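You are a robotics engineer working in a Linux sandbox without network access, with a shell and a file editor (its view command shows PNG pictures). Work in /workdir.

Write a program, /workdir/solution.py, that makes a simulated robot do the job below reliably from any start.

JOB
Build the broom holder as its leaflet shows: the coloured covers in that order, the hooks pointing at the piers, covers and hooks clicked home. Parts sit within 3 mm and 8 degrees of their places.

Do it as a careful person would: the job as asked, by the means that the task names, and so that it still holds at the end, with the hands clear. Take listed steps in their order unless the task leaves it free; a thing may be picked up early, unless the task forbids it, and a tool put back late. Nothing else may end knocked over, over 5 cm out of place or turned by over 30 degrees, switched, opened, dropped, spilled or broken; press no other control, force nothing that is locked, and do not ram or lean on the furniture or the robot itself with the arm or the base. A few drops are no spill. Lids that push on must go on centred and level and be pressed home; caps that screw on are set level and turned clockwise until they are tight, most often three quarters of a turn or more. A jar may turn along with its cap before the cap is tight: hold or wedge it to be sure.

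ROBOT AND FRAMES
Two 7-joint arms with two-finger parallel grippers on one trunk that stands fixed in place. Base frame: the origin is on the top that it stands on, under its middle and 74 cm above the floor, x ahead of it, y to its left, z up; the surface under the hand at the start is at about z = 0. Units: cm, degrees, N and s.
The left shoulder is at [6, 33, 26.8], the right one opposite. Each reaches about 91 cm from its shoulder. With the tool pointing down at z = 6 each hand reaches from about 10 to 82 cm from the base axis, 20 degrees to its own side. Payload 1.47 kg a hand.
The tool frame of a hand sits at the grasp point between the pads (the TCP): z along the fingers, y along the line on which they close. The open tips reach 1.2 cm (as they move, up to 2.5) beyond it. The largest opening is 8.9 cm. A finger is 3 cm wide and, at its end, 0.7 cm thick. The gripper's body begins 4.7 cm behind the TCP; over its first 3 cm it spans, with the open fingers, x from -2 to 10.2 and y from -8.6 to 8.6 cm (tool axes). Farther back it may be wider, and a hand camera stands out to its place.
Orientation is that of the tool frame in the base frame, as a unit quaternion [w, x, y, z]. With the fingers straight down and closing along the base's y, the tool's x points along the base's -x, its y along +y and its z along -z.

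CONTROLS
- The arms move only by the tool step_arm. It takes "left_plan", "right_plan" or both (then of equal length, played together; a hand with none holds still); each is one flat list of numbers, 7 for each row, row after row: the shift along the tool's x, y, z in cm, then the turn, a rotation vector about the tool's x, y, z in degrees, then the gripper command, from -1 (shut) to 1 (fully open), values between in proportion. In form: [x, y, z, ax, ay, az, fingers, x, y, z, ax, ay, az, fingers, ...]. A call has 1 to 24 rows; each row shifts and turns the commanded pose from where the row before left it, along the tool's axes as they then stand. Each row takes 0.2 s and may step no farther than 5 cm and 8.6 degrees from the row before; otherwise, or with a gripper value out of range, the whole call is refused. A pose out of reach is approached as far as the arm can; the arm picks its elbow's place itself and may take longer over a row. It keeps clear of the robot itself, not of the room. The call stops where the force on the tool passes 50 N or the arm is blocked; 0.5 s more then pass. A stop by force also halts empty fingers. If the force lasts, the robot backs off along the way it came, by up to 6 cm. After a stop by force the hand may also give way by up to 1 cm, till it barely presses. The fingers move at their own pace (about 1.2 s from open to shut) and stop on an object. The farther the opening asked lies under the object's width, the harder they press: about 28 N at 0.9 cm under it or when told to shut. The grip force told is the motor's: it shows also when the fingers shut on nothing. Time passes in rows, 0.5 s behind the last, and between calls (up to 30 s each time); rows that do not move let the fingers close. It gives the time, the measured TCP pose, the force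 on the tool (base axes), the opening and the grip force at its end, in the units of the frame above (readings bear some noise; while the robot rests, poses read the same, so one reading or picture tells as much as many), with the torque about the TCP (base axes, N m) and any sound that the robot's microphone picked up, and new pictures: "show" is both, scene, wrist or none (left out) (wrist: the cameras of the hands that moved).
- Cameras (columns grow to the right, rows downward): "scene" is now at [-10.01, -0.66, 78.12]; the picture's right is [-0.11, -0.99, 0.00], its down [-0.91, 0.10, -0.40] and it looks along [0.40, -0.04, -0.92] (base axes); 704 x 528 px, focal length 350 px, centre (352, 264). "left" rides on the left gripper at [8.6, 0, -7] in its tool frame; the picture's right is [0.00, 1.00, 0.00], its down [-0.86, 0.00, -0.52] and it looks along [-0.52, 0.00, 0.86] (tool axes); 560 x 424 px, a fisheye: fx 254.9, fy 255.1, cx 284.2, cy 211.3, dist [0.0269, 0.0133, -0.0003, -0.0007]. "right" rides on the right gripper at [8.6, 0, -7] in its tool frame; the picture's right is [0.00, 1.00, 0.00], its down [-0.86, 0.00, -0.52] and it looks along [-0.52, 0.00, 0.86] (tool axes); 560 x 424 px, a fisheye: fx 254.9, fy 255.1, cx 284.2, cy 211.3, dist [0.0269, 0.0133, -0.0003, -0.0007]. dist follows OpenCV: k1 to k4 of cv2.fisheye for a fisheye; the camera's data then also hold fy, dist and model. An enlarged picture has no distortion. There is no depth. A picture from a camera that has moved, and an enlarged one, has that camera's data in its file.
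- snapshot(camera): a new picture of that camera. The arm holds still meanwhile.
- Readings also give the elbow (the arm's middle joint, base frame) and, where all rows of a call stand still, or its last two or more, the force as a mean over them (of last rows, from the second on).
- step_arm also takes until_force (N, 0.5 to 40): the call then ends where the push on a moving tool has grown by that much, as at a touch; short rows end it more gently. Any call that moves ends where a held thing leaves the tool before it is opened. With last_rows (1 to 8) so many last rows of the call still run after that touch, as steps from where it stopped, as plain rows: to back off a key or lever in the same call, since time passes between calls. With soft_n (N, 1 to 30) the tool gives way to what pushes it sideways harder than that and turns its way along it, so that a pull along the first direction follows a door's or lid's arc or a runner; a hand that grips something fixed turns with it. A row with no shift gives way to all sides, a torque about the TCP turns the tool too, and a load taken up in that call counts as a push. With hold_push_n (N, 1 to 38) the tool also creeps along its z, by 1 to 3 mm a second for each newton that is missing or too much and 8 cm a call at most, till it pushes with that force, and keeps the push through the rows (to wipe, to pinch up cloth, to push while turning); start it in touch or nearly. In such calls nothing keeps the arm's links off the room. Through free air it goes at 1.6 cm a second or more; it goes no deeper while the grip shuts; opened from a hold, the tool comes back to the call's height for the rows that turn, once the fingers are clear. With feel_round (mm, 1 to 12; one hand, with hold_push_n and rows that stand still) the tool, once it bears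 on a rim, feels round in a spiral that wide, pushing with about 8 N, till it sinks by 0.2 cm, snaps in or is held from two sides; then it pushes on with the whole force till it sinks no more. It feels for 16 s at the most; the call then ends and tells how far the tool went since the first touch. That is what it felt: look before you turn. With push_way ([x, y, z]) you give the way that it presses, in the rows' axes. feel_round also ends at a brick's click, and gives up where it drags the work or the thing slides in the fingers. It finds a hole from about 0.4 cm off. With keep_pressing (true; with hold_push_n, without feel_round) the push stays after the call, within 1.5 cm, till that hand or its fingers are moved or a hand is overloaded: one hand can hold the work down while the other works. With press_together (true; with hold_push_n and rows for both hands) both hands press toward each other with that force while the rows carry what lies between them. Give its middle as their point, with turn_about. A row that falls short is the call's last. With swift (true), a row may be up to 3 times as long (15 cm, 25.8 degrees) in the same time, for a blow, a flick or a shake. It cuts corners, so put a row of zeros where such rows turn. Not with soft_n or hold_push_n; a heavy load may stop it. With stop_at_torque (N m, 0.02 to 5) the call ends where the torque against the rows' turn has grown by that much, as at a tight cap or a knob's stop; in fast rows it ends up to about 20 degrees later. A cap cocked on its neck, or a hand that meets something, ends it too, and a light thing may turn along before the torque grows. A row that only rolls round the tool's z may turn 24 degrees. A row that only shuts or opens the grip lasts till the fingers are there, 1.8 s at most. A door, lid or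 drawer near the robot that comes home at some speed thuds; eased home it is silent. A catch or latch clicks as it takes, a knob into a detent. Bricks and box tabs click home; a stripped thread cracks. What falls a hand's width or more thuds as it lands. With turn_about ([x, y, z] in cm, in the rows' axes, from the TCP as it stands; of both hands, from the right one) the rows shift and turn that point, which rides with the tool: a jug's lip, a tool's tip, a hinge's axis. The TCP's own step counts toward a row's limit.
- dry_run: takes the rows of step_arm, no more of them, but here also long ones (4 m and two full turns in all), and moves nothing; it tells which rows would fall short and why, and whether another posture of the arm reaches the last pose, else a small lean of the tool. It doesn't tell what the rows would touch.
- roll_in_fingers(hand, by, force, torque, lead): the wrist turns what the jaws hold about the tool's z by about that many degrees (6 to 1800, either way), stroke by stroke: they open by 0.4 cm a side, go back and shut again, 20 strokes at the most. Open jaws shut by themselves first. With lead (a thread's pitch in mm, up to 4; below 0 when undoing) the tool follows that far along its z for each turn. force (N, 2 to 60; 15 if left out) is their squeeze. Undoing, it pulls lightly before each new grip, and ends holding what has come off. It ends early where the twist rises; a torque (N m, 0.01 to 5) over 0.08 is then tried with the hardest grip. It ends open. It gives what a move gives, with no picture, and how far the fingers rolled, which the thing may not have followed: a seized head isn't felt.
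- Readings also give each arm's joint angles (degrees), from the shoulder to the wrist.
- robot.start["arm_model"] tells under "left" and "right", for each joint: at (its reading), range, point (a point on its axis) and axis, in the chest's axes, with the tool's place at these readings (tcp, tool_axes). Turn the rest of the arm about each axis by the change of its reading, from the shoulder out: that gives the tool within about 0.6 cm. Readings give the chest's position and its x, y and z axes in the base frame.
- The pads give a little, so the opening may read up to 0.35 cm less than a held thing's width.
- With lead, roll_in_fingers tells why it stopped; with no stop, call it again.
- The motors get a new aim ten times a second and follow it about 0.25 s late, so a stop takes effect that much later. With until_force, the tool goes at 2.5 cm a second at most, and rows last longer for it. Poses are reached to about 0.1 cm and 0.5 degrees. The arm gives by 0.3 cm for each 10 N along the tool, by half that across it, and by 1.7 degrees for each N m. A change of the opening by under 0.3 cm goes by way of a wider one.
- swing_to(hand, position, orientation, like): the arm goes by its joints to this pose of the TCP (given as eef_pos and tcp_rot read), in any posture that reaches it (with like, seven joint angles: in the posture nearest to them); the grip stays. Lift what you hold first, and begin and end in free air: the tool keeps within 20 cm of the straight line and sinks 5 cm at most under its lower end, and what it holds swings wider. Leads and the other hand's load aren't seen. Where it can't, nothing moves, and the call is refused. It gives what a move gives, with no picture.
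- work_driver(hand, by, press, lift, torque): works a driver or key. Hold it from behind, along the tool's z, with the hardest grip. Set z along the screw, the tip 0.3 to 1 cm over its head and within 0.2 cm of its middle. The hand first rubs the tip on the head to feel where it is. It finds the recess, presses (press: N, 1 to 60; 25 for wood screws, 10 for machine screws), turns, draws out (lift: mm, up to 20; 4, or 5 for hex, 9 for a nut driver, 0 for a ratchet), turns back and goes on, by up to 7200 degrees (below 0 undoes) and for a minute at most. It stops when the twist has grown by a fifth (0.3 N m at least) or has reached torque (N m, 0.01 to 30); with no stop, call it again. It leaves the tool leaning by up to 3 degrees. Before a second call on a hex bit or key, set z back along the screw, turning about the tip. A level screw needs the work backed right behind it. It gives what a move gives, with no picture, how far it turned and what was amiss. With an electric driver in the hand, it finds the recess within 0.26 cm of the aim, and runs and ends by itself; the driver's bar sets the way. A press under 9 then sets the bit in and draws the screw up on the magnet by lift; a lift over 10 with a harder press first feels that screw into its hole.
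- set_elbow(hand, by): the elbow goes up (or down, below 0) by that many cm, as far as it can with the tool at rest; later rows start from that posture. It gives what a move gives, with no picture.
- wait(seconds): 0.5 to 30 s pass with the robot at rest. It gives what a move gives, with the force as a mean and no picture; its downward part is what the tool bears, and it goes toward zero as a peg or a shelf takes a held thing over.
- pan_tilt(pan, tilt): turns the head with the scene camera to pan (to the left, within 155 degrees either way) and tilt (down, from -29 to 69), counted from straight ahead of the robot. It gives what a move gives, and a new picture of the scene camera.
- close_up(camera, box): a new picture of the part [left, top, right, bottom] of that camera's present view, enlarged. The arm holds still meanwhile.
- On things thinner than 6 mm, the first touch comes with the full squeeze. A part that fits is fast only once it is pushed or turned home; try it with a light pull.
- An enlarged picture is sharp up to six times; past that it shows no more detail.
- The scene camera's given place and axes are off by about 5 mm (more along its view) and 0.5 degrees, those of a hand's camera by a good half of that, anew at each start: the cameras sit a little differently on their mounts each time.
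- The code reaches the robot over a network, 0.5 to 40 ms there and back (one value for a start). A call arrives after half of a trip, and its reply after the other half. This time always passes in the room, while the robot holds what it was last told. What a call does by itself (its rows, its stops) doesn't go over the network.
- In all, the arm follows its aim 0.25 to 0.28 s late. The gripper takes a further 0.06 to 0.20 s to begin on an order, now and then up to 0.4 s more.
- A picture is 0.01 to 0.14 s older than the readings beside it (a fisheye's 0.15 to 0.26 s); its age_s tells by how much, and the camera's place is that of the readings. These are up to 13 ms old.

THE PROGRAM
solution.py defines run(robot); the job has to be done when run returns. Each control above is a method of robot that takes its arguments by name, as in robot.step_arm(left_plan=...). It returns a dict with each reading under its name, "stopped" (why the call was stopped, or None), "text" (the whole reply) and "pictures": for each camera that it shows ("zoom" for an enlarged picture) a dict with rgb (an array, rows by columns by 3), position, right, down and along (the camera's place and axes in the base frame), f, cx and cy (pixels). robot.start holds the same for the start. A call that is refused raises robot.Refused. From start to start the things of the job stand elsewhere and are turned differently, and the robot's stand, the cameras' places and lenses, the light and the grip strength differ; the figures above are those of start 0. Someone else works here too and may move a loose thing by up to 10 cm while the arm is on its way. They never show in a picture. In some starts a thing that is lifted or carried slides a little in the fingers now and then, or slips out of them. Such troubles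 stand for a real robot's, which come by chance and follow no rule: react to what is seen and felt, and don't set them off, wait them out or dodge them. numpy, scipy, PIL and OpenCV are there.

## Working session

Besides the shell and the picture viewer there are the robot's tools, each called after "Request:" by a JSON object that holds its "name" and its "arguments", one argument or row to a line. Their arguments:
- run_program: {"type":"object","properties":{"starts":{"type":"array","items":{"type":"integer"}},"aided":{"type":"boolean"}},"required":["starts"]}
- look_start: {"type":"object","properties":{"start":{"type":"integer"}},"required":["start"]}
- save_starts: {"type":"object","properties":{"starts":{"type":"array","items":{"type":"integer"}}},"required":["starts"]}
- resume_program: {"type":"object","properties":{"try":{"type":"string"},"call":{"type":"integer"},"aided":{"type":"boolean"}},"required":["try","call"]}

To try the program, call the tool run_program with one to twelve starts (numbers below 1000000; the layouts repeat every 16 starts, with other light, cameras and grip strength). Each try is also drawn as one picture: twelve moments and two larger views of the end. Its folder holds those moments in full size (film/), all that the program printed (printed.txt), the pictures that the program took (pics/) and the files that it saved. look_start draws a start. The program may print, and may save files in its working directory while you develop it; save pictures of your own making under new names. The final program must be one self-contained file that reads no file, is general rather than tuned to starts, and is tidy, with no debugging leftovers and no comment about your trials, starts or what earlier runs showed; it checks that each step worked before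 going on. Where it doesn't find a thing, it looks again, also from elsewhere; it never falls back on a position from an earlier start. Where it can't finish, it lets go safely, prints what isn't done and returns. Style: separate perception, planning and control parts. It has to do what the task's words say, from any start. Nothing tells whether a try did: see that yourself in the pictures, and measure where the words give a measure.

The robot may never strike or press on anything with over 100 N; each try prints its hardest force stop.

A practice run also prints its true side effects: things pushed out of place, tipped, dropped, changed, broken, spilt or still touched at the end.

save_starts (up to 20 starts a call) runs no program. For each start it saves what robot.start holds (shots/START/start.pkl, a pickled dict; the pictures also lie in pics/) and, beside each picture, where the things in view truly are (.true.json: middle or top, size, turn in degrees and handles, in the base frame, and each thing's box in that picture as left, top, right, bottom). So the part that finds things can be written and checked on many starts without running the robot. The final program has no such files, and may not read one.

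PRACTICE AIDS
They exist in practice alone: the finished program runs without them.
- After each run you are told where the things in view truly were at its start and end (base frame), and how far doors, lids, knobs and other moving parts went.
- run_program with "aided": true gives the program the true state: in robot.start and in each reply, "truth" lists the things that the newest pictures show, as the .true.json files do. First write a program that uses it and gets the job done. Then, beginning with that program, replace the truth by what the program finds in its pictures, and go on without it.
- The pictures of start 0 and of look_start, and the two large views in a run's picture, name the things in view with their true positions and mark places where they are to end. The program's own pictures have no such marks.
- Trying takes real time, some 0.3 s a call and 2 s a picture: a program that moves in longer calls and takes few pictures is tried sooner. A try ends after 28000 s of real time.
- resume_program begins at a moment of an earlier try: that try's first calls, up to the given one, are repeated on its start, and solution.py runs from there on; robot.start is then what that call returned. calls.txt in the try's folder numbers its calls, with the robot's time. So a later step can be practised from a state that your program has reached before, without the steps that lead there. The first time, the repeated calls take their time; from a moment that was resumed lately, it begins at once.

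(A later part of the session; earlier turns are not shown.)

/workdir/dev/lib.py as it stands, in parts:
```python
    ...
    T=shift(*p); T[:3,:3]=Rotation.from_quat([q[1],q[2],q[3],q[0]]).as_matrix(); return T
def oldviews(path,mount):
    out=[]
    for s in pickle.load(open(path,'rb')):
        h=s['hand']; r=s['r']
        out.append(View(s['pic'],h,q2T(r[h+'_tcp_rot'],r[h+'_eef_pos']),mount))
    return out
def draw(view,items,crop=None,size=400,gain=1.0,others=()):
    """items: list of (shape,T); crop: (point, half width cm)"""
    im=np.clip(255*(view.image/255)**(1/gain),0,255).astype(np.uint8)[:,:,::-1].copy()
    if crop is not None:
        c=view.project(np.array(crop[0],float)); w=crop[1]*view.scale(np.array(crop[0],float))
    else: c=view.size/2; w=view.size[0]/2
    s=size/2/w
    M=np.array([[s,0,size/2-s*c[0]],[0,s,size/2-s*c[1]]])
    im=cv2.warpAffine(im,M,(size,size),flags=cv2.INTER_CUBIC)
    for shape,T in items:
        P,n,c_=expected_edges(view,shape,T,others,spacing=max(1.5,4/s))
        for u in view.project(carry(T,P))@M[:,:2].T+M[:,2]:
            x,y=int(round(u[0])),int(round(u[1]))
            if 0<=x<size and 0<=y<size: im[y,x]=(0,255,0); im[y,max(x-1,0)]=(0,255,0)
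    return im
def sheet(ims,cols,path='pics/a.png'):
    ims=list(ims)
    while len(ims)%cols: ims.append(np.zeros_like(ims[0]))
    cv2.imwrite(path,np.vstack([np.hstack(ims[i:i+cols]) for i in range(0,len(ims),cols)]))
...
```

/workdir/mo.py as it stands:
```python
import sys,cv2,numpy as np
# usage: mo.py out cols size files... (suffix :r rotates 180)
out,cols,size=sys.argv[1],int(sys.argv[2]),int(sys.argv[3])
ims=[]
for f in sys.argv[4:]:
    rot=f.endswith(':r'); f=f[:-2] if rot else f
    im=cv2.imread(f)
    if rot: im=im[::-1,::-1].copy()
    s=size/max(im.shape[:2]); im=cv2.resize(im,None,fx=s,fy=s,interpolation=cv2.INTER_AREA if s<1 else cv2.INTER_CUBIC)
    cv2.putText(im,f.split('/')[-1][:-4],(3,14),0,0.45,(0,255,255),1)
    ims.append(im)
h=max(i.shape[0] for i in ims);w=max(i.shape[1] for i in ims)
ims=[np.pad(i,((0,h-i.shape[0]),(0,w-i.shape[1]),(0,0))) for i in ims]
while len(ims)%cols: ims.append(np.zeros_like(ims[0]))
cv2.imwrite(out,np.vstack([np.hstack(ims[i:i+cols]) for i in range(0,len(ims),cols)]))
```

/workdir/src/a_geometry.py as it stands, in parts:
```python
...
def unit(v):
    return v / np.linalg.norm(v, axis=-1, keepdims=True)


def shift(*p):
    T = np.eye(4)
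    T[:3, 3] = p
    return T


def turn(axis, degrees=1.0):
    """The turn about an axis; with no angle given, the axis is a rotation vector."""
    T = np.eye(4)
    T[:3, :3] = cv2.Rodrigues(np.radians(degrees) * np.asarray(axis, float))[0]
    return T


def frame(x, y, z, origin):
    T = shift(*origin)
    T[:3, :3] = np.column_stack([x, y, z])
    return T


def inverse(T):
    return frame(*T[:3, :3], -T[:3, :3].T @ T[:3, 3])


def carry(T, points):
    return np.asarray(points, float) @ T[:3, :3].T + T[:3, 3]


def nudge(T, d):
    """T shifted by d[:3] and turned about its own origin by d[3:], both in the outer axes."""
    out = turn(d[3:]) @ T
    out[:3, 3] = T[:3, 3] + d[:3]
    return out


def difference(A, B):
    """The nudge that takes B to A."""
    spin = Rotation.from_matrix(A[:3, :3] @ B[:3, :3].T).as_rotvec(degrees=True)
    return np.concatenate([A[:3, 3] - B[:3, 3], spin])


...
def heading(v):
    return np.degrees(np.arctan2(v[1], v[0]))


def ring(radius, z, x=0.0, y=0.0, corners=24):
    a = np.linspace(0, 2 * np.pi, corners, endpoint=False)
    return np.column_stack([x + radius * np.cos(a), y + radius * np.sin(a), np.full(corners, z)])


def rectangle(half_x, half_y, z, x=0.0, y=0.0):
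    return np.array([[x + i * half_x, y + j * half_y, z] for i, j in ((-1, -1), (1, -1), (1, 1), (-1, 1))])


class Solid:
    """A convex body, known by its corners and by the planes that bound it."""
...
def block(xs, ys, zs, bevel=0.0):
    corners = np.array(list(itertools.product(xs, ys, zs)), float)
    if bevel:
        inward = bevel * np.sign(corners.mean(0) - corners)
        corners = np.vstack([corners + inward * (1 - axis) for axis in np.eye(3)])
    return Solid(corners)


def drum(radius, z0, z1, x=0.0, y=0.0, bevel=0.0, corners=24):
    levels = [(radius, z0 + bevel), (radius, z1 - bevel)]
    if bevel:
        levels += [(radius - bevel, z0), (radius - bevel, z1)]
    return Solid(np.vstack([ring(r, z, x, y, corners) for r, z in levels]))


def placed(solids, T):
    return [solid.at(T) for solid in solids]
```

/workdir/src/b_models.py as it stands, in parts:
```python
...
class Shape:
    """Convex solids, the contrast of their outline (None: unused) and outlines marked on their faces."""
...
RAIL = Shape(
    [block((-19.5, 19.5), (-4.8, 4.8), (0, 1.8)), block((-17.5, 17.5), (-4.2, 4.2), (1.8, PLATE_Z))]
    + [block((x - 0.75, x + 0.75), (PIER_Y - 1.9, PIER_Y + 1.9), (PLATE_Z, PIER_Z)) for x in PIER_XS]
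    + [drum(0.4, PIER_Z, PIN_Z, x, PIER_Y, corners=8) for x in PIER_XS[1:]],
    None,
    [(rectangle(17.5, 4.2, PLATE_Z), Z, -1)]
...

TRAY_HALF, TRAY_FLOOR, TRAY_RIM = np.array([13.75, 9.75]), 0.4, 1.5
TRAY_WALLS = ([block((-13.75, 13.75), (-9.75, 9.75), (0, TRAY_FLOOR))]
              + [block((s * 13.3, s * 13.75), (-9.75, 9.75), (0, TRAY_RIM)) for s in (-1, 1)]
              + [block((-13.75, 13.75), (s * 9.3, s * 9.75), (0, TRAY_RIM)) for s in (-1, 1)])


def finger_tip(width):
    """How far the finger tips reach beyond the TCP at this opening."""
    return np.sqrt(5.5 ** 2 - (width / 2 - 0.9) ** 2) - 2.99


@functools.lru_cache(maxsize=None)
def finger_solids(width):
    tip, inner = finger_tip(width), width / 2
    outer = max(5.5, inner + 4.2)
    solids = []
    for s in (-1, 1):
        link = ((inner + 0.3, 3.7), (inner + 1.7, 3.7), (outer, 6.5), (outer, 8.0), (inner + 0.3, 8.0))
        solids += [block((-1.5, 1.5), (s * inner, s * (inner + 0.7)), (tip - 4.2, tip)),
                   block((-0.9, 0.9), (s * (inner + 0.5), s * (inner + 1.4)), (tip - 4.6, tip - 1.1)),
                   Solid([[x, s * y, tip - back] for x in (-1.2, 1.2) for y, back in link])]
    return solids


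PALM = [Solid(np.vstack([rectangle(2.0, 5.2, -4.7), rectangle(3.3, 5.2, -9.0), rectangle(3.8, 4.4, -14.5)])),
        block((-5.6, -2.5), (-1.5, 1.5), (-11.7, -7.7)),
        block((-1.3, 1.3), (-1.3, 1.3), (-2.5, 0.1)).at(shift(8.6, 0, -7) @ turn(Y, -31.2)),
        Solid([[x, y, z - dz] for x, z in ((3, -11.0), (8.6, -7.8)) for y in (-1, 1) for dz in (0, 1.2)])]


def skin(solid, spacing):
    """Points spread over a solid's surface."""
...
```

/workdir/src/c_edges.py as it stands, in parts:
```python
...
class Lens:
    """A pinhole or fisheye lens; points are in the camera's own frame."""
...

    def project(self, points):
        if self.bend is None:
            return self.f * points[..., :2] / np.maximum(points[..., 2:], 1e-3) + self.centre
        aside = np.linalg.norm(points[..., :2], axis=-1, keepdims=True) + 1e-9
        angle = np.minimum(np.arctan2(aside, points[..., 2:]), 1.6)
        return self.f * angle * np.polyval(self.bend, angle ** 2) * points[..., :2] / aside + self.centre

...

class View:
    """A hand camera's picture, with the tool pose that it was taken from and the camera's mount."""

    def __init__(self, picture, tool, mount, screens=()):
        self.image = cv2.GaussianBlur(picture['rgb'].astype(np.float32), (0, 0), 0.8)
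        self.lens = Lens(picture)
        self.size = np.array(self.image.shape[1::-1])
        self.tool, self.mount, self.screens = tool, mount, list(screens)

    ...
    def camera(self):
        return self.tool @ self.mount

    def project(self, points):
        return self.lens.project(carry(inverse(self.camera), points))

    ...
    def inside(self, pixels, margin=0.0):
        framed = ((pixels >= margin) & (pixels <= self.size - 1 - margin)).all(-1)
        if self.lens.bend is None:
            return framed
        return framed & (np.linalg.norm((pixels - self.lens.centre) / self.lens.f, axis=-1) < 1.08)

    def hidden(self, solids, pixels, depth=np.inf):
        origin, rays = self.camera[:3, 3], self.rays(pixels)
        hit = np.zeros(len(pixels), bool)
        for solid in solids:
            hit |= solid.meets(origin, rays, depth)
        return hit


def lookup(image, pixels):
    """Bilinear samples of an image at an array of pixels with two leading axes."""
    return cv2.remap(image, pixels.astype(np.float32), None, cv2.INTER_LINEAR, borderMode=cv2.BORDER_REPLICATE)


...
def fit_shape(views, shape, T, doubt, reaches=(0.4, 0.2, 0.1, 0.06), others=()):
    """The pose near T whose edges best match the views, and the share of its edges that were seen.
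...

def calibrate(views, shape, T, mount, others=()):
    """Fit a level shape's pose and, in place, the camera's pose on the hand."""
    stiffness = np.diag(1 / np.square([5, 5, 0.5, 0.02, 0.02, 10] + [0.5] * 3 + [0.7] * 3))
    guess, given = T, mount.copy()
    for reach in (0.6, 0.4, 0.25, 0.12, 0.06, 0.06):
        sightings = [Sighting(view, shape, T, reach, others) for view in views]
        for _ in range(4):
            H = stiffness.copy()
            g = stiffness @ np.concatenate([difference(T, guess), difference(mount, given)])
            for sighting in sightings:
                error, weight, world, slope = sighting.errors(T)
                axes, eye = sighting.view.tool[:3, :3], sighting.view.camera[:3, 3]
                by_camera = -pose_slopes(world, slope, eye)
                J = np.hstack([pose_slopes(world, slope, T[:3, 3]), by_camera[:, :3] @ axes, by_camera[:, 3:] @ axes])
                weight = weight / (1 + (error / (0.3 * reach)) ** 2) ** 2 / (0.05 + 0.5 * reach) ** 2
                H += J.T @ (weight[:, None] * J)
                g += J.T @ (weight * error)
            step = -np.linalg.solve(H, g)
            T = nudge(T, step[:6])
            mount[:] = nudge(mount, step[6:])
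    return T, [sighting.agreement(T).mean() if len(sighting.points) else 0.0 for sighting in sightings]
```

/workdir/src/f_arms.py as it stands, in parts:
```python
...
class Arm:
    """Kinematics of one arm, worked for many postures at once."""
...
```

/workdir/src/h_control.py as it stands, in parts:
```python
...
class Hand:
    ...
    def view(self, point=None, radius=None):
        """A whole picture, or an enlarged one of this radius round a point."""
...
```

View /workdir/pics/a.png

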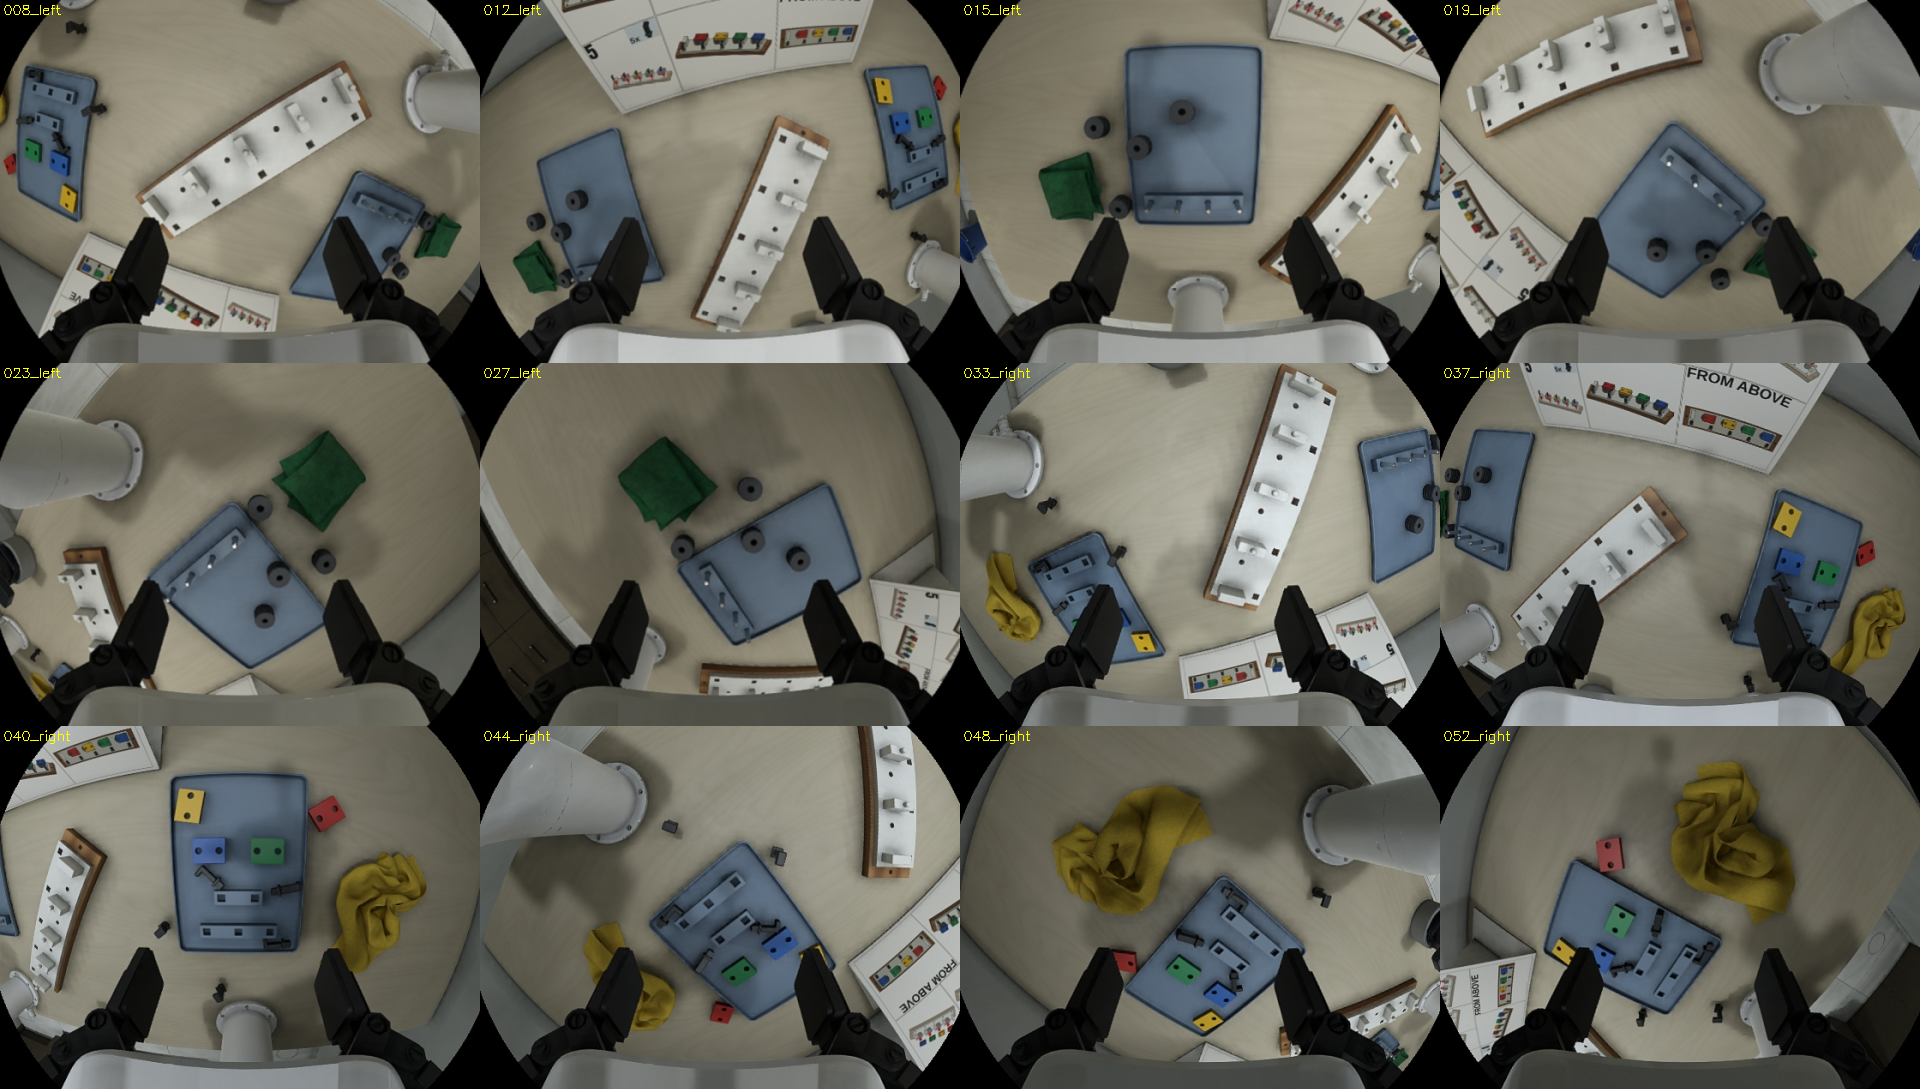

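```bash
cd /workdir && cat >> dev/lib.py <<'EOF'
def survey(run):
    d=pickle.load(open(glob.glob(f'/workdir/runs/*{run}/survey.pkl')[-1],'rb')); m={}
    vs=[]
    for v in d['views']:
        w=View(v['pic'],v['tool'],m.setdefault(v['hand'],v['mount']),placed(finger_solids(v['width'])+PALM[:1],v['tool'])); w.hand=v['hand']; vs.append(w)
    return vs,d
EOF
cat > dev/t9.py <<'EOF'
exec(open('/workdir/dev/lib.py').read())
for run in ('start99','start97','start104'):
    vs,d=survey(run)
    g=np.stack(np.meshgrid(np.arange(8,48,1.),np.arange(-60,60,1.),[0.],indexing='ij'),-1).reshape(-1,3)
    out=[]
    for v in vs:
        px=v.project(g); ok=v.inside(px,2); ok[ok]&=~v.hidden(v.screens,px[ok])
        c=lookup(v.image,px[ok][None])[0]
        m=np.median(c,0); l=np.log(c+4); out.append([m[1],np.median(l[:,0]-l[:,1]),np.median(l[:,2]-l[:,1])])
    print(run); print(np.array(out).T.round(2))
vs,d=survey('start99')
v=vs[8]; im=v.image
for name,p in dict(table=(50,-15,0),shadow=(20,-36,0),tray=(48,-33,.4),rack=(33.3,-33.5,1.6),red=(46.3,-44.6,1.1),yel=(47,-24.5,1.5),grn=(40.3,-35.7,1.5),blu=(40.4,-27.3,1.5),hook=(28.5,-19.6,3),hook2=(25.6,-37.8,1.2),cloth=(33,-52,2),rail=(33,0,3.2)).items():
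    row=[]
    for v in vs[8:12]:
        c=lookup(v.image,v.project(np.array([[p]],float)))[0,0]; l=np.log(c+4); row+=[c[1],l[0]-l[1],l[2]-l[1]]
    print(name,np.round(row,2))
EOF
python3 dev/t9.py
```

```text
start99
[[121.17 110.14 135.26 123.16 115.65  94.03 127.11 104.32 113.08 109.93 106.18  98.37]
 [  0.04   0.04   0.04   0.04   0.04   0.03   0.01   0.01   0.02   0.01   0.02   0.02]
 [ -0.14  -0.14  -0.14  -0.13  -0.15  -0.14  -0.1   -0.11  -0.11  -0.11  -0.12  -0.12]]
start97
[[135.3  126.75 139.24 131.   122.87 125.9  142.1  139.2  163.56 128.35 124.57 109.64]
 [  0.05   0.05   0.05   0.05   0.05   0.05   0.06   0.06   0.06   0.06   0.06   0.07]
 [ -0.16  -0.16  -0.16  -0.15  -0.16  -0.16  -0.16  -0.16  -0.16  -0.16  -0.17  -0.17]]
start104
[[127.35 121.98 131.24 131.49 121.13 110.14 110.7  104.24 121.7  109.54  96.74  96.72]
 [  0.08   0.08   0.09   0.08   0.09   0.08   0.09   0.09   0.09   0.09   0.09   0.09]
 [ -0.16  -0.16  -0.17  -0.16  -0.17  -0.17  -0.16  -0.17  -0.17  -0.16  -0.18  -0.18]]
table [149.32   0.02  -0.11 148.23   0.02  -0.13 146.74   0.02  -0.12 144.01   0.02  -0.12]
shadow [114.87   0.02  -0.12 123.94   0.03  -0.12 130.44   0.01  -0.12 121.01   0.03  -0.11]
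tray [111.49  -0.16   0.14 104.96  -0.18   0.16 104.42  -0.18   0.16 102.41  -0.17   0.16]
rack [38.32 -0.13  0.14 85.84 -0.15  0.14 70.75 -0.18  0.15 12.45 -0.49  0.37]
red [46.03  0.96 -0.03 29.52  1.17 -0.09 39.43  1.05 -0.05 68.53  0.65 -0.01]
yel [155.65   0.14  -0.68  19.33  -0.04  -0.02 148.17   0.16  -1.27 147.26   0.15  -1.05]
grn [ 93.62  -0.62  -0.32  86.89  -0.86  -0.44 113.36  -0.77  -0.38 119.7   -0.58  -0.29]
blu [86.06 -0.35  0.43 74.83 -0.45  0.51 86.27 -0.51  0.53 88.89 -0.45  0.49]
hook [22.92 -0.06  0.07 82.31 -0.05  0.04  6.37 -0.05 -0.11 13.9  -0.07 -0.14]
hook2 [10.25 -0.28  0.15 48.32 -0.12  0.11 63.49 -0.06  0.04 35.7  -0.06  0.07]
cloth [58.38  0.17 -1.08 43.5   0.25 -1.57 62.7   0.16 -0.91 46.52  0.19 -0.97]
rail [ 97.24  -0.03  -0.04 106.87  -0.01  -0.09   3.07  -0.02   0.02  94.57  -0.03  -0.05]
```

```bash
cd /workdir && python3 mo.py pics/a.png 3 640 shots/0/pics/000_scene.png shots/3/pics/000_scene.png shots/9/pics/000_scene.png shots/6/pics/000_scene.png shots/12/pics/000_scene.png shots/2/pics/000_scene.png
```

```text
(no output)
```

View /workdir/pics/a.png

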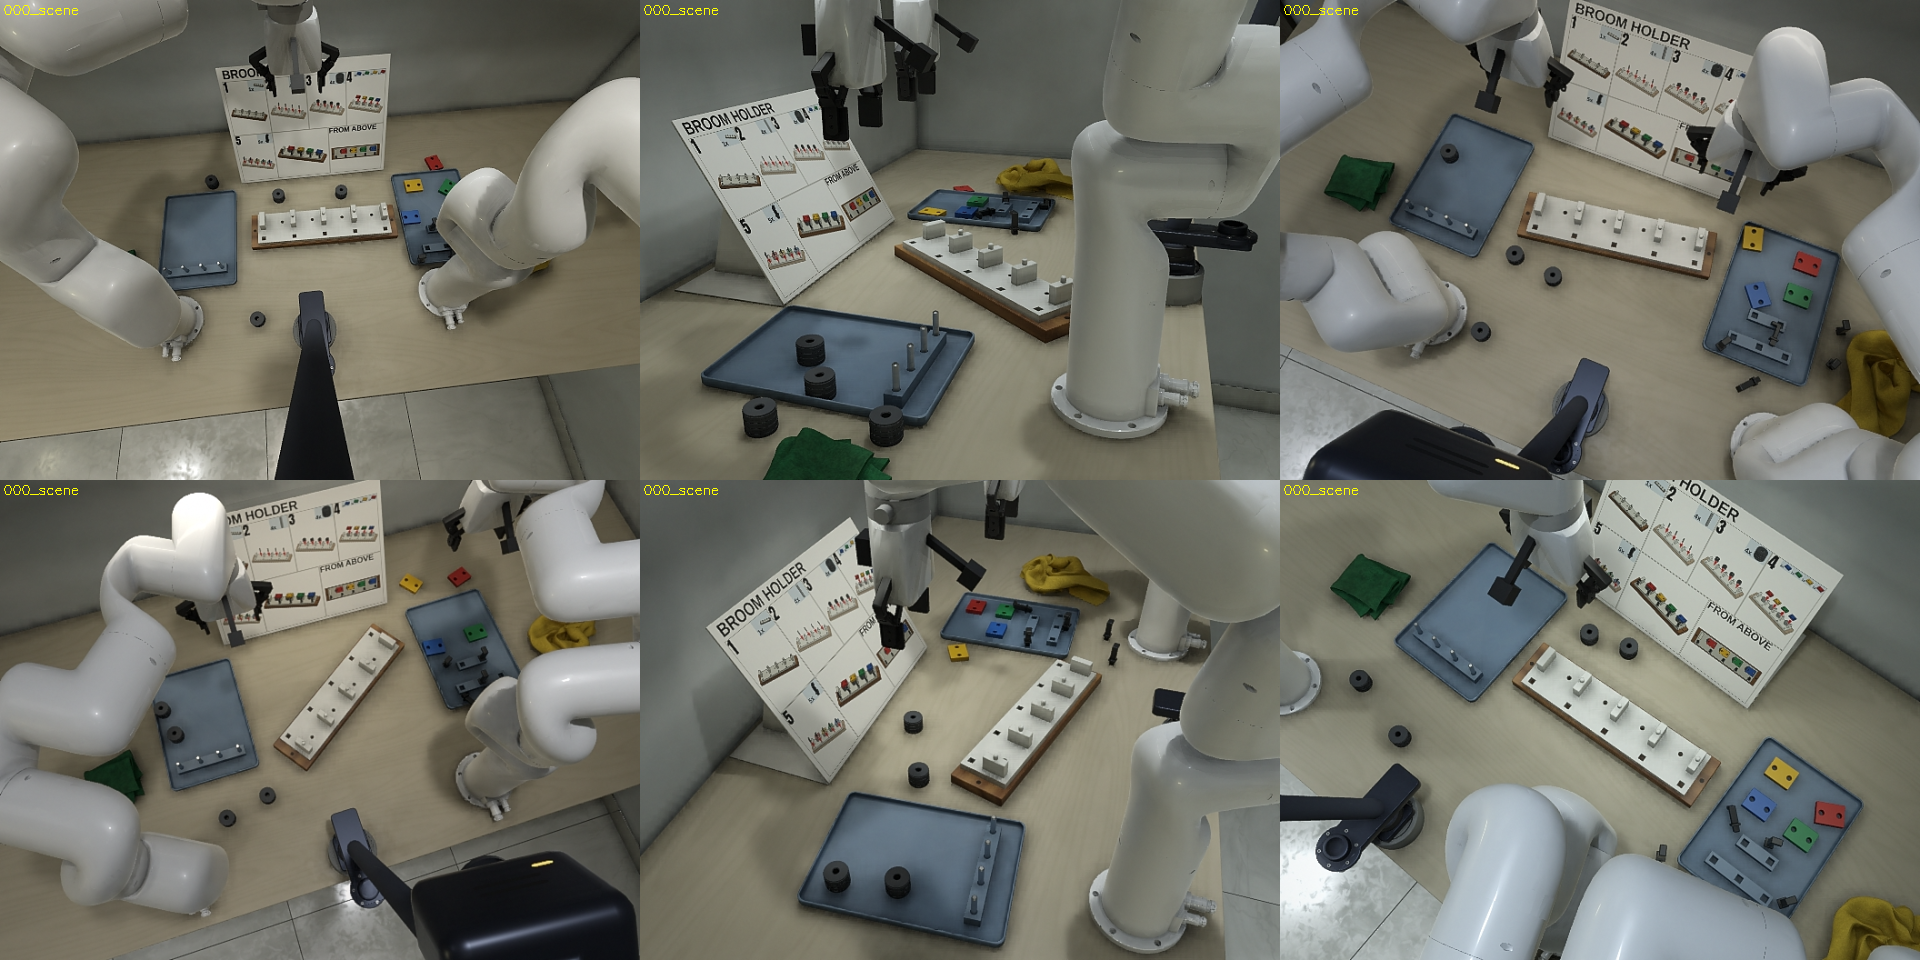

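```bash
cd /workdir && cat > dev/t10.py <<'EOF'
exec(open('/workdir/dev/lib.py').read())
from scipy.optimize import least_squares
def sv(s):
    p=pickle.load(open(f'shots/{s}/start.pkl','rb'))['pictures']['scene']
    al=unit(np.array(p['along'])); dn=unit(np.cross(al,p['right']))
    return View(p,frame(np.cross(dn,al),dn,al,p['position']),np.eye(4))
for s,pts in ((0,[(216,68),(390,54),(383,171),(241,183)]),(12,[(707-640,627-480),(851-640,517-480),(927-640,655-480),(832-640,782-480)])):
    v=sv(s); px=np.array(pts)*1.1
    def corners(p):
        x,y,yaw,W,H,tilt=p
        T=shift(x,y,0)@turn(Z,yaw)@turn(Y,tilt)
        return carry(T,[[0,W/2,H],[0,-W/2,H],[0,-W/2,0],[0,W/2,0]])
    r=least_squares(lambda p:(v.project(corners(p))-px).ravel(),[48,0,0,40,30,25]); print(s,r.x,r.fun.round(1),corners(r.x))
# head stand
ims=[]
for s in (0,3,9,6,12,2):
    v=sv(s); im=v.image.astype(np.uint8)[:,:,::-1].copy()
    for P,c in ((ring(5,0),(0,255,0)),(ring(5,5),(0,255,0)),(rectangle(8,2.5,10,-3,0),(0,0,255)),(ring(3,78,-10),(255,0,0))):
        cv2.polylines(im,[v.project(P).astype(np.int32)],True,c,1)
    c=v.project(np.array([0,0,5.])); M=np.array([[2,0,200-2*c[0]],[0,2,200-2*c[1]]]); ims.append(cv2.warpAffine(im,M,(400,400)))
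sheet(ims,3)
EOF
python3 dev/t10.py
```

```text
0 [43.958 -4.488  0.024 41.781 29.835 31.516] [-0.  -0.5  0.1  0.5 -0.1 -0.5  0.   0.5] [[ 59.545  16.409  25.434]
 [ 59.563 -25.372  25.434]
 [ 43.967 -25.378   0.   ]
 [ 43.949  16.403   0.   ]]
12 [53.433  4.046 -3.994 40.137 30.423 29.42 ] [ 1.4 -2.3 -1.5  2.3  1.2 -2.5 -1.3  2.5] [[ 69.738  23.025  26.5  ]
 [ 66.942 -17.014  26.5  ]
 [ 52.035 -15.973   0.   ]
 [ 54.831  24.066   0.   ]]
```

View /workdir/pics/a.png

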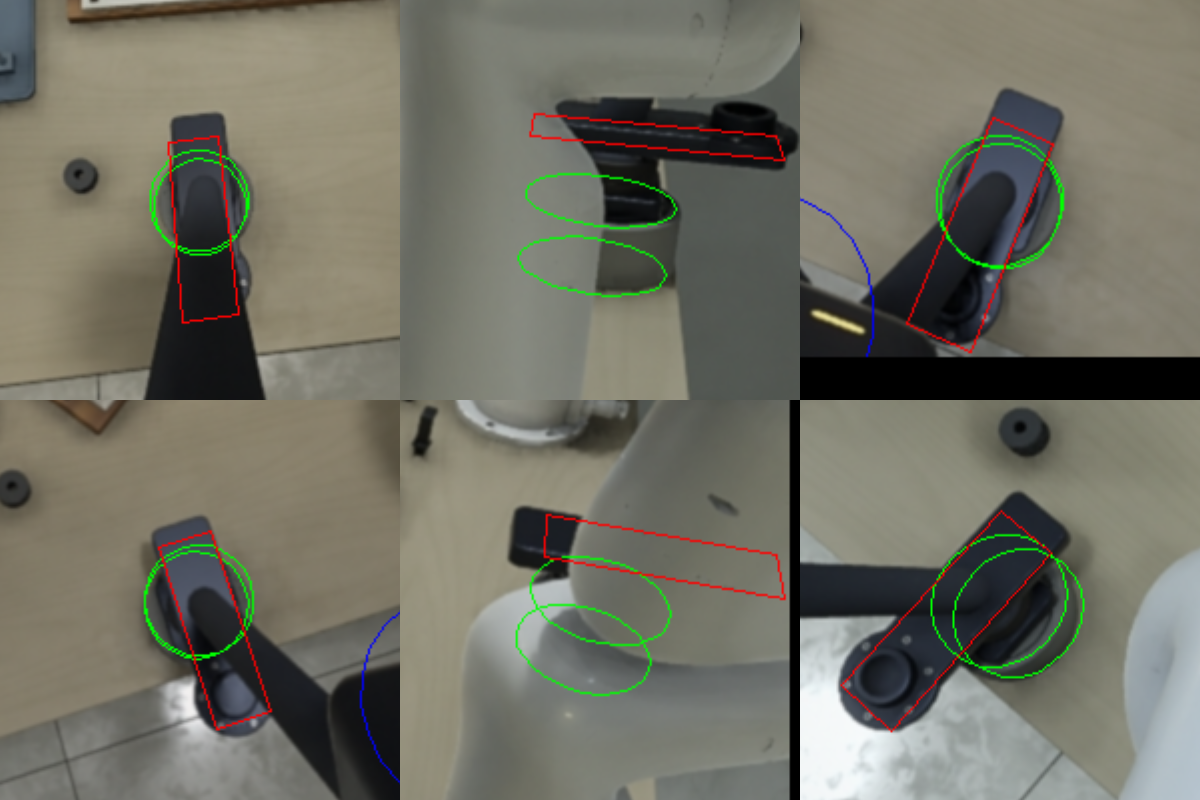

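```bash
cd /workdir && cat > dev/t8.py <<'EOF'
exec(open('/workdir/dev/lib.py').read())
for s in range(16):
    st=pickle.load(open(f'shots/{s}/start.pkl','rb'))
    print(s,np.round(st['pictures']['scene']['position']),st.get('head pan, tilt'),end=' | ')
# ortho mosaics
ims=[]
for run in ('start99','start97','start104','007_start0'):
    vs,d=survey(run)
    g=np.stack(np.meshgrid(np.arange(70,-5,-.2),np.arange(66,-70,-.2),[1.5],indexing='ij'),-1)[:,:,0]
    st=[]
    for v in vs:
        px=v.project(g); ok=v.inside(px,2)&(np.linalg.norm(g-v.camera[:3,3],axis=-1)<50); ok[ok]&=~v.hidden(v.screens,px[ok])
        c=lookup(v.image,px); c[~ok]=np.nan; st.append(c)
    ims.append(np.nan_to_num(np.nanmedian(st,0)*1.4).clip(0,255).astype(np.uint8)[:,:,::-1])
sheet(ims,2)
EOF
python3 dev/t8.py 2>/dev/null
```

```text
0 [-10.  -1.  78.] [-6.2, 66.4] | 1 [ -5. -28. 109.] None | 2 [  5. -40. 112.] None | 3 [ 3. 97. 42.] None | 4 [ -3.  10. 111.] None | 5 [ 2. 65. 64.] None | 6 [ -7.   9. 112.] None | 7 [-10.  -1.  79.] [-10.7, 62.0] | 8 [  6.  -9. 109.] None | 9 [ -8.  -7. 111.] None | 10 [-11. -10. 107.] None | 11 [ 4. 74. 70.] None | 12 [17. 79. 69.] None | 13 [  7. -14. 108.] None | 14 [-10.   1.  78.] [12.6, 64.0] | 15 [-90. 178.  56.] None | 
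```

View /workdir/pics/a.png

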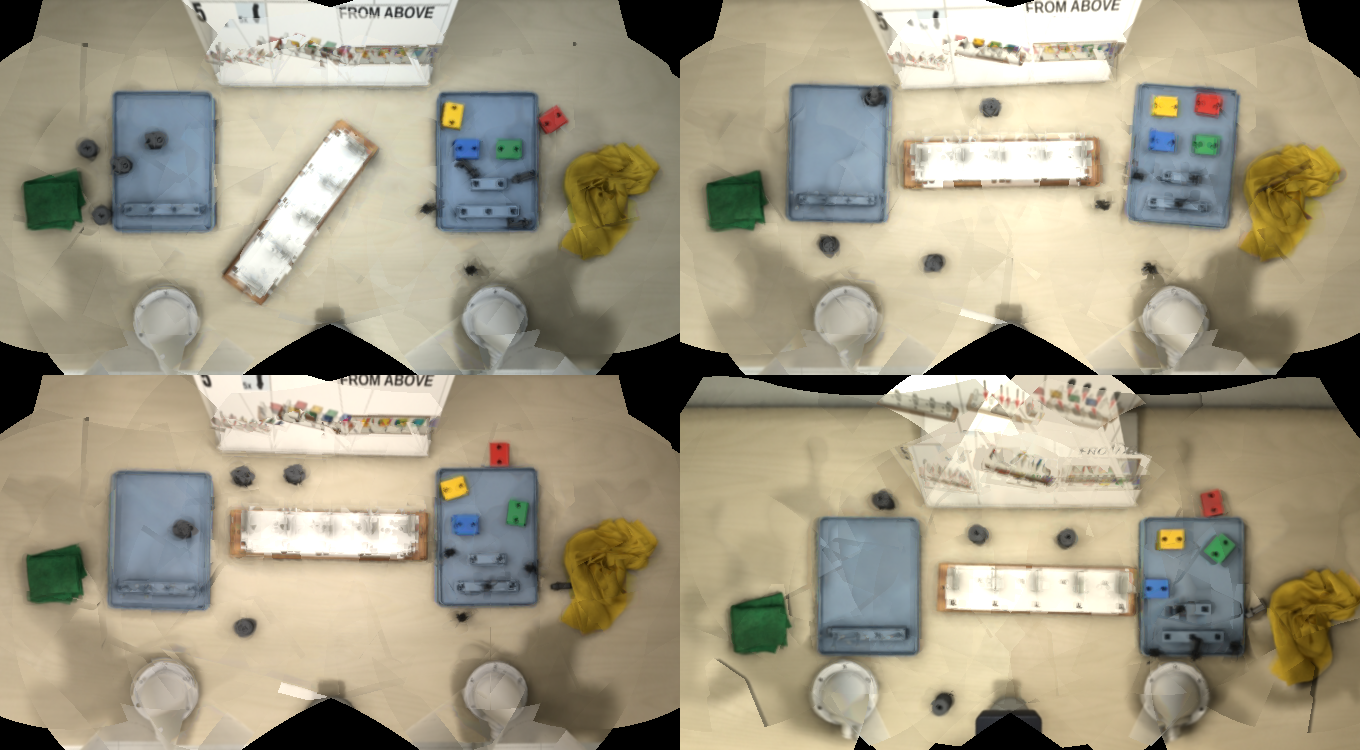

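```bash
cd /workdir && python3 - <<'EOF'
import re
s=open('src/b_models.py').read()
a=s.index("TRAY_HALF, TRAY_FLOOR"); b=s.index("def finger_tip")
s=s[:a]+'''TRAY_HALF, TRAY_FLOOR, TRAY_RIM = np.array([13.75, 9.75]), 0.4, 1.5
RACK_X, RACK_AXLE_YS = -9.7, (-6.6, -2.2, 2.2, 6.6)


def tray_shape(racks, hole):
    """A tray with racks, each given by its x, its height and the y of its holes."""
    x, y = TRAY_HALF
    solids = [block((-x, x), (-y, y), (0, TRAY_FLOOR))]
    for s in (-1, 1):
        solids += [block((s * (x - 0.45), s * x), (-y, y), (0, TRAY_RIM)),
                   block((-x, x), (s * (y - 0.45), s * y), (0, TRAY_RIM))]
    marks = [(rectangle(x, y, TRAY_RIM), Z, 1)]
    for x, z, ys in racks:
        solids.append(block((x - 1.1, x + 1.1), (ys[0] - 1.1, ys[-1] + 1.1), (0, z)))
        marks += [(rectangle(1.1, ys[-1] + 1.1, z, x), Z, -1)] + [(rectangle(hole, hole, z, x, y), Z, 1) for y in ys if hole]
    return Shape(solids, None, marks)


AXLE_TRAY = tray_shape([(RACK_X, 1.8, RACK_AXLE_YS)], 0)
HOOK_TRAY = tray_shape([(RACK_X, 1.6, (-5, 0, 5)), (RACK_X + 5, 1.6, (-2.5, 2.5))], 0.55)

# The leaflet's origin is the middle of its lower edge; it leans back along x.  SHEET has x to the reader's right.
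SHEET, SHEET_SIZE = turn(Y, 30) @ frame(-Y, Z, -X, (0, 21, 0)), np.array([42.0, 29.7])
SHEET_CORNERS = carry(SHEET, rectangle(*SHEET_SIZE / 2, 0, *SHEET_SIZE / 2))
LEAFLET = Shape([Solid(np.vstack([SHEET_CORNERS, SHEET_CORNERS[2:] * [1.1, 1, 0]]))], None,
                [(SHEET_CORNERS, SHEET[:3, 2], 0)])

HEAD_STAND = [drum(6.0, 0, 8.5, corners=12), block((-13, 8), (-3, 3), (8, 12)), block((-9, 2.5), (-4, 4), (12, 75))]


'''+s[b:]
open('src/b_models.py','w').write(s)

s=open('src/c_edges.py').read()
a=s.index("class View:"); b=s.index("    def project(self, points):\n        return self.lens.project")
s=s[:a]+'''class HandCamera:
    """What is known of a hand's camera: its pose on the tool, and the hue that it sees on the table."""

    def __init__(self, picture, tool):
        along = unit(np.array(picture['along']))
        down = unit(np.cross(along, picture['right']))
        self.mount = inverse(tool) @ frame(np.cross(down, along), down, along, picture['position'])
        self.lens, self.size = Lens(picture), np.array(picture['rgb'].shape[1::-1])
        self.table_hue = np.zeros(2)


class View:
    """A hand camera's picture, with the tool pose that it was taken from and the solids that screen it."""

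    def __init__(self, picture, tool, source, screens=()):
        self.image = cv2.GaussianBlur(picture['rgb'].astype(np.float32), (0, 0), 0.8)
        self.lens = Lens(picture)
        self.size = np.array(self.image.shape[1::-1])
        self.tool, self.source, self.screens = tool, source, list(screens)

    @property
    def camera(self):
        return self.tool @ self.source.mount

'''+s[b:]
s=s.replace('''def calibrate(views, shape, T, mount, others=()):
    """Fit a level shape's pose and, in place, the camera's pose on the hand."""
''','''def calibrate(views, shape, T, others=()):
    """Fit a level shape's pose together with the pose of the views' camera on its hand."""
    source = views[0].source
''').replace("guess, given = T, mount.copy()","guess, given = T, source.mount").replace("difference(mount, given)","difference(source.mount, given)").replace("mount[:] = nudge(mount, step[6:])","source.mount = nudge(source.mount, step[6:])")
open('src/c_edges.py','w').write(s)

s=open('dev/lib.py').read()
a=s.index('def oldviews'); b=s.index('def draw')
s=s[:a]+s[b:]
a=s.index('def survey(')
s=s[:a]+'''def source(pic,mount):
    c=HandCamera(pic,np.eye(4)); c.mount=mount; return c
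def survey(run):
    d=pickle.load(open(sorted(glob.glob(f'/workdir/runs/*{run}/survey.pkl'))[-1],'rb')); m={}
    vs=[]
    for v in d['views']:
        w=View(v['pic'],v['tool'],m.setdefault(v['hand'],source(v['pic'],v['mount'])),placed(finger_solids(v['width'])+PALM[:1],v['tool'])); w.hand=v['hand']; vs.append(w)
    return vs,d
def truth(layout):
    import json
    seen={}
    for c in ['scene','left','right']:
        for t in json.load(open(f'/workdir/shots/{layout%16}/pics/000_{c}.true.json'))['things']: seen[(t['name'],tuple(t['centre']))]=t
    return list(seen.values())
'''
open('dev/lib.py','w').write(s)
EOF
cat > src/d_search.py <<'EOF'
# --------------------------------------------------------------------------
# Perception 2: colours, and finding things in a top view made of many pictures
# --------------------------------------------------------------------------

def ramp(value, zero, one):
    return np.clip((value - zero) / (one - zero), 0, 1)


def log_colours(view):
    """Log brightness, redness and blueness of every pixel."""
    red, green, blue = np.log(view.image + 4).transpose(2, 0, 1)
    return np.dstack([green, red - green, blue - green])


def open_pixels(view, solids=()):
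    """Which pixels show neither the hand nor one of these solids."""
    coarse = np.mgrid[2:view.size[1]:4, 2:view.size[0]:4][::-1].transpose(1, 2, 0)
    pixels = coarse.reshape(-1, 2).astype(float)
    shut = view.hidden(view.screens + list(solids), pixels) | ~view.inside(pixels)
    shut = ndimage.binary_dilation(shut.reshape(coarse.shape[:2]), iterations=2)
    return cv2.resize((~shut).astype(np.float32), tuple(view.size), interpolation=cv2.INTER_NEAREST)


def learn_table_hue(views):
    """Set each camera's table hue from wide views, which mostly show the table."""
    for source in {view.source for view in views}:
        hues = [log_colours(view)[open_pixels(view) > 0][::7, 1:] for view in views if view.source is source]
        hues = np.vstack(hues)
        source.table_hue = np.median(hues, 0)
        for radius in (0.1, 0.05, 0.05):
            source.table_hue = np.median(hues[np.linalg.norm(hues - source.table_hue, axis=1) < radius], 0)


class Tints:
    """A picture's colours relative to the table's, and how much (0 to 1) each pixel looks like a material."""

    TRAY_LIGHT, TRAY_HUE = -0.3, np.array([-0.18, 0.27])

    def __init__(self, view, screens=()):
        self.view, self.open = view, open_pixels(view, screens)
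        colours = log_colours(view)
        hue = colours[..., 1:] - view.source.table_hue
        light = colours[..., 0]
        table, tray = ((np.linalg.norm(hue - h, axis=-1) < 0.06) & (self.open > 0) for h in (0, self.TRAY_HUE))
        levels = np.concatenate([light[table], light[tray] - self.TRAY_LIGHT, [np.median(light)]])
        self.light = (light - np.percentile(levels, 60)).astype(np.float32)
        self.red, self.blue = hue.astype(np.float32).transpose(2, 0, 1)

    def of(self, material):
        light, red, blue = self.light, self.red, self.blue
        cool = blue - red
        factors = {
            'tray': lambda: (ramp(cool, 0.24, 0.36), ramp(cool, 0.85, 0.7), ramp(blue, 0.05, 0.15)),
            'white': lambda: (ramp(light + 2 * blue, 0.15, 0.35), ramp(cool, 0.3, 0.2), ramp(light, -0.3, -0.1)),
            'wood': lambda: (ramp(red, 0.15, 0.3), ramp(blue, -0.05, -0.15), ramp(red + blue, -0.4, -0.2)),
            'black': lambda: (ramp(light + 1.2 * np.abs(cool - 0.18), -0.35, -0.7),
                              ramp(np.hypot(red + 0.07, blue - 0.12), 0.24, 0.14)),
            'red': lambda: (ramp(red, 0.3, 0.55), ramp(red + blue, 0.3, 0.5)),
            'yellow': lambda: (ramp(blue, -0.25, -0.45), ramp(red, -0.15, 0), ramp(red + blue, -0.1, -0.3)),
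            'green': lambda: (ramp(red, -0.2, -0.4), ramp(blue, 0.1, 0)),
            'blue': lambda: (ramp(blue, 0.36, 0.48), ramp(light, -1.2, -0.9))}
        return functools.reduce(np.multiply, factors[material]())


class TopView:
    """The table from above, put together from many views."""

    STEP = 0.25
    CORNER, SIZE = np.array([-4.0, -74.0]), (304, 592)

    def __init__(self, views, screens):
        self.views = views
        self.tints = [Tints(view, screens) for view in views]
        self.cells = self.CORNER + self.STEP * np.moveaxis(np.indices(self.SIZE), 0, -1)

    def layers(self, z, *materials):
        """How much each cell at this height looks like each material; 0 where too few views show it."""
        points = np.dstack([self.cells, np.full(self.SIZE, z)]).astype(np.float32)
        total, weights = np.zeros((len(materials), *self.SIZE), np.float32), np.zeros(self.SIZE, np.float32)
        for tints in self.tints:
            pixels, ray = tints.view.project(points), points - tints.view.camera[:3, 3]
            steep = (ray[..., 2] ** 2 / (ray ** 2).sum(-1)) ** 2
            weight = lookup(tints.open, pixels) * tints.view.inside(pixels) * steep
            total += [weight * lookup(tints.of(material), pixels) for material in materials]
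            weights += weight
        return total / np.maximum(weights, 0.25)

    def footprint(self, solids, margin=0.0):
        """The cells under these solids, or within a margin of them."""
        mask = np.zeros(self.SIZE, np.uint8)
        for solid in solids:
            corners = np.round((solid.corners[:, :2] - self.CORNER) / self.STEP).astype(np.int32)
            cv2.fillConvexPoly(mask, cv2.convexHull(corners[:, ::-1].copy()), 1)
        return cv2.distanceTransform(1 - mask, cv2.DIST_L2, 3) * self.STEP <= margin

    def peaks(self, score, least, apart, most):
        """The cells of the highest scores, some cm apart."""
        score, found = score.copy(), []
        while len(found) < most and score.max() > least:
            found.append(np.unravel_index(score.argmax(), score.shape))
            score[np.linalg.norm(self.cells - self.cells[found[-1]], axis=-1) < apart] = -np.inf
        return found

    def rectangles(self, layer, half, border, yaws, most, least=0.3):
        """Level poses at which a rectangle is filled by the layer and the border round it is not."""
        reach = int(np.hypot(*np.add(half, border)) / self.STEP) + 1
        grid = self.STEP * np.moveaxis(np.mgrid[-reach:reach + 1, -reach:reach + 1], 0, -1)
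        scores = []
        for yaw in yaws:
            out = (np.abs(grid @ turn(Z, yaw)[:2, :2]) - half).max(-1)
            inner, outer = out < 0, (out >= 0) & (out < border)
            scores.append(cv2.filter2D(layer, -1, inner / inner.sum() - outer / outer.sum()))
        best = np.argmax(scores, 0)
        return [shift(*self.cells[cell], 0) @ turn(Z, yaws[best[cell]])
                for cell in self.peaks(np.max(scores, 0), least, 1.6 * min(half), most)]


def level_doubt(sideways, upward, yaw):
    return [sideways, sideways, upward, 0.02, 0.02, yaw]


def best_fit(views, shape, guesses, doubt, reaches, others=()):
    """The best of the fits from some guesses: its pose (None without guesses) and its share of edges seen."""
    fits = [fit_shape(views, shape, guess, doubt, reaches, others) for guess in guesses]
    return max(fits, key=lambda fit: fit[1], default=(None, 0.0))


def both_ways(poses):
    return [T @ turn(Z, angle) for T in poses for angle in (0, 180)]


def find_leaflet(top):
    strips = top.rectangles(top.layers(1.5, 'white')[0], (2.0, 21.0), 2.0, np.arange(-24, 25, 2), 3, 0.15)
    guesses = [T @ shift(-2.5, 0, 0) for T in strips]
    return best_fit(top.views, LEAFLET, guesses, level_doubt(3, 0.05, 5), (2.0, 1.0, 0.5, 0.3))


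def find_rail(top):
    white, wood = top.layers(2.5, 'white', 'wood')
    guesses = top.rectangles(np.maximum(white, wood), (19.5, 4.8), 1.5, np.arange(0, 180, 3), 2)
    return best_fit(top.views, RAIL, both_ways(guesses), level_doubt(1, 0.05, 3), (0.8, 0.5, 0.3, 0.2))


def find_trays(top):
    """The poses of the axles' tray and of the hooks' tray, or None."""
    guesses = top.rectangles(top.layers(1.2, 'tray')[0], TRAY_HALF, 1.5, np.arange(0, 180, 3), 2)
    if len(guesses) < 2:
        return None
    fits = [[best_fit(top.views, shape, both_ways([guess]), level_doubt(1, 0.05, 3), (0.8, 0.5, 0.3, 0.2))
             for guess in guesses] for shape in (AXLE_TRAY, HOOK_TRAY)]
    k = int(fits[1][1][1] + fits[0][0][1] < fits[1][0][1] + fits[0][1][1])
    return fits[0][k][0], fits[1][1 - k][0]
EOF
cat > dev/t11.py <<'EOF'
exec(open('/workdir/dev/lib.py').read())
ims=[]
for run in ('start99','start97','start104','007_start0'):
    vs,d=survey(run); t0=time.time()
    learn_table_hue(vs)
    cols=Arm(d['start'],'left').column+Arm(d['start'],'right').column+HEAD_STAND
    top=TopView(vs,cols); print('top',time.time()-t0)
    L=find_leaflet(top); print('leaflet',L[0][:3,3],heading(L[0][:3,0]),L[1],time.time()-t0)
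    top=TopView(vs,cols+placed(LEAFLET.solids,L[0])) if 0 else top
    R=find_rail(top); print('rail',R[0][:3,3],heading(R[0][:3,0]),R[1],time.time()-t0)
    for T in find_trays(top): print('tray',T[:3,3],heading(T[:3,0]),time.time()-t0)
    w,t,wo,k,r,y,g,b=top.layers(1.4,'white','tray','wood','black','red','yellow','green','blue')
    ims+=[(np.dstack([t+w*.7,w*.7+wo*.5,w*.7+wo]).clip(0,1)*255).astype(np.uint8)[::-1,::-1],(np.dstack([k+b,k+g+y,k+r+y]).clip(0,1)*255).astype(np.uint8)[::-1,::-1]]
sheet(ims,2)
EOF
python3 dev/t11.py
```

```text
top 1.6116435527801514
leaflet [53.844  1.141  0.041] -0.02494139660829724 0.4385769532223884 3.2121076583862305
rail [27.637  6.05   0.031] 143.5034708115445 0.5494986222114899 6.257589817047119
tray [37.893 33.502 -0.015] 0.5226010174016652 9.834173202514648
tray [ 37.786 -31.568  -0.001] 0.9466104818051408 9.834384202957153
top 1.4399449825286865
leaflet [53.633  1.142  0.018] 2.545335702595454 0.4507580171050604 2.7966649532318115
rail [37.522  0.695  0.027] -89.05193871405892 0.3446611743258478 5.805067777633667
tray [39.478 34.638 -0.058] -1.9388854385792027 9.312903642654419
tray [ 39.063 -34.36    0.005] -5.437035316578894 9.313194751739502
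top 0.9271934032440186
leaflet [55.053  1.468  0.001] -1.3732595562828722 0.46093474248547467 1.7311429977416992
rail [38.023 -0.087 -0.014] -90.6479679691454 0.3306802203458607 3.602935552597046
tray [37.1   34.286 -0.018] -2.547802554706447 6.071070671081543
tray [ 37.68  -31.55    0.041] 0.8640431218476705 6.071274995803833
top 1.3210139274597168
leaflet [44.291 -3.855  0.136] -0.13138690617974946 0.5965573204385902 2.4625749588012695
rail [27.139 -5.354  0.016] -91.39829930880907 0.5896511445623808 4.629838228225708
tray [27.882 28.352 -0.012] -0.7045351528758776 7.024759531021118
tray [ 27.563 -36.412  -0.031] -0.9456639477413739 7.024926662445068
```

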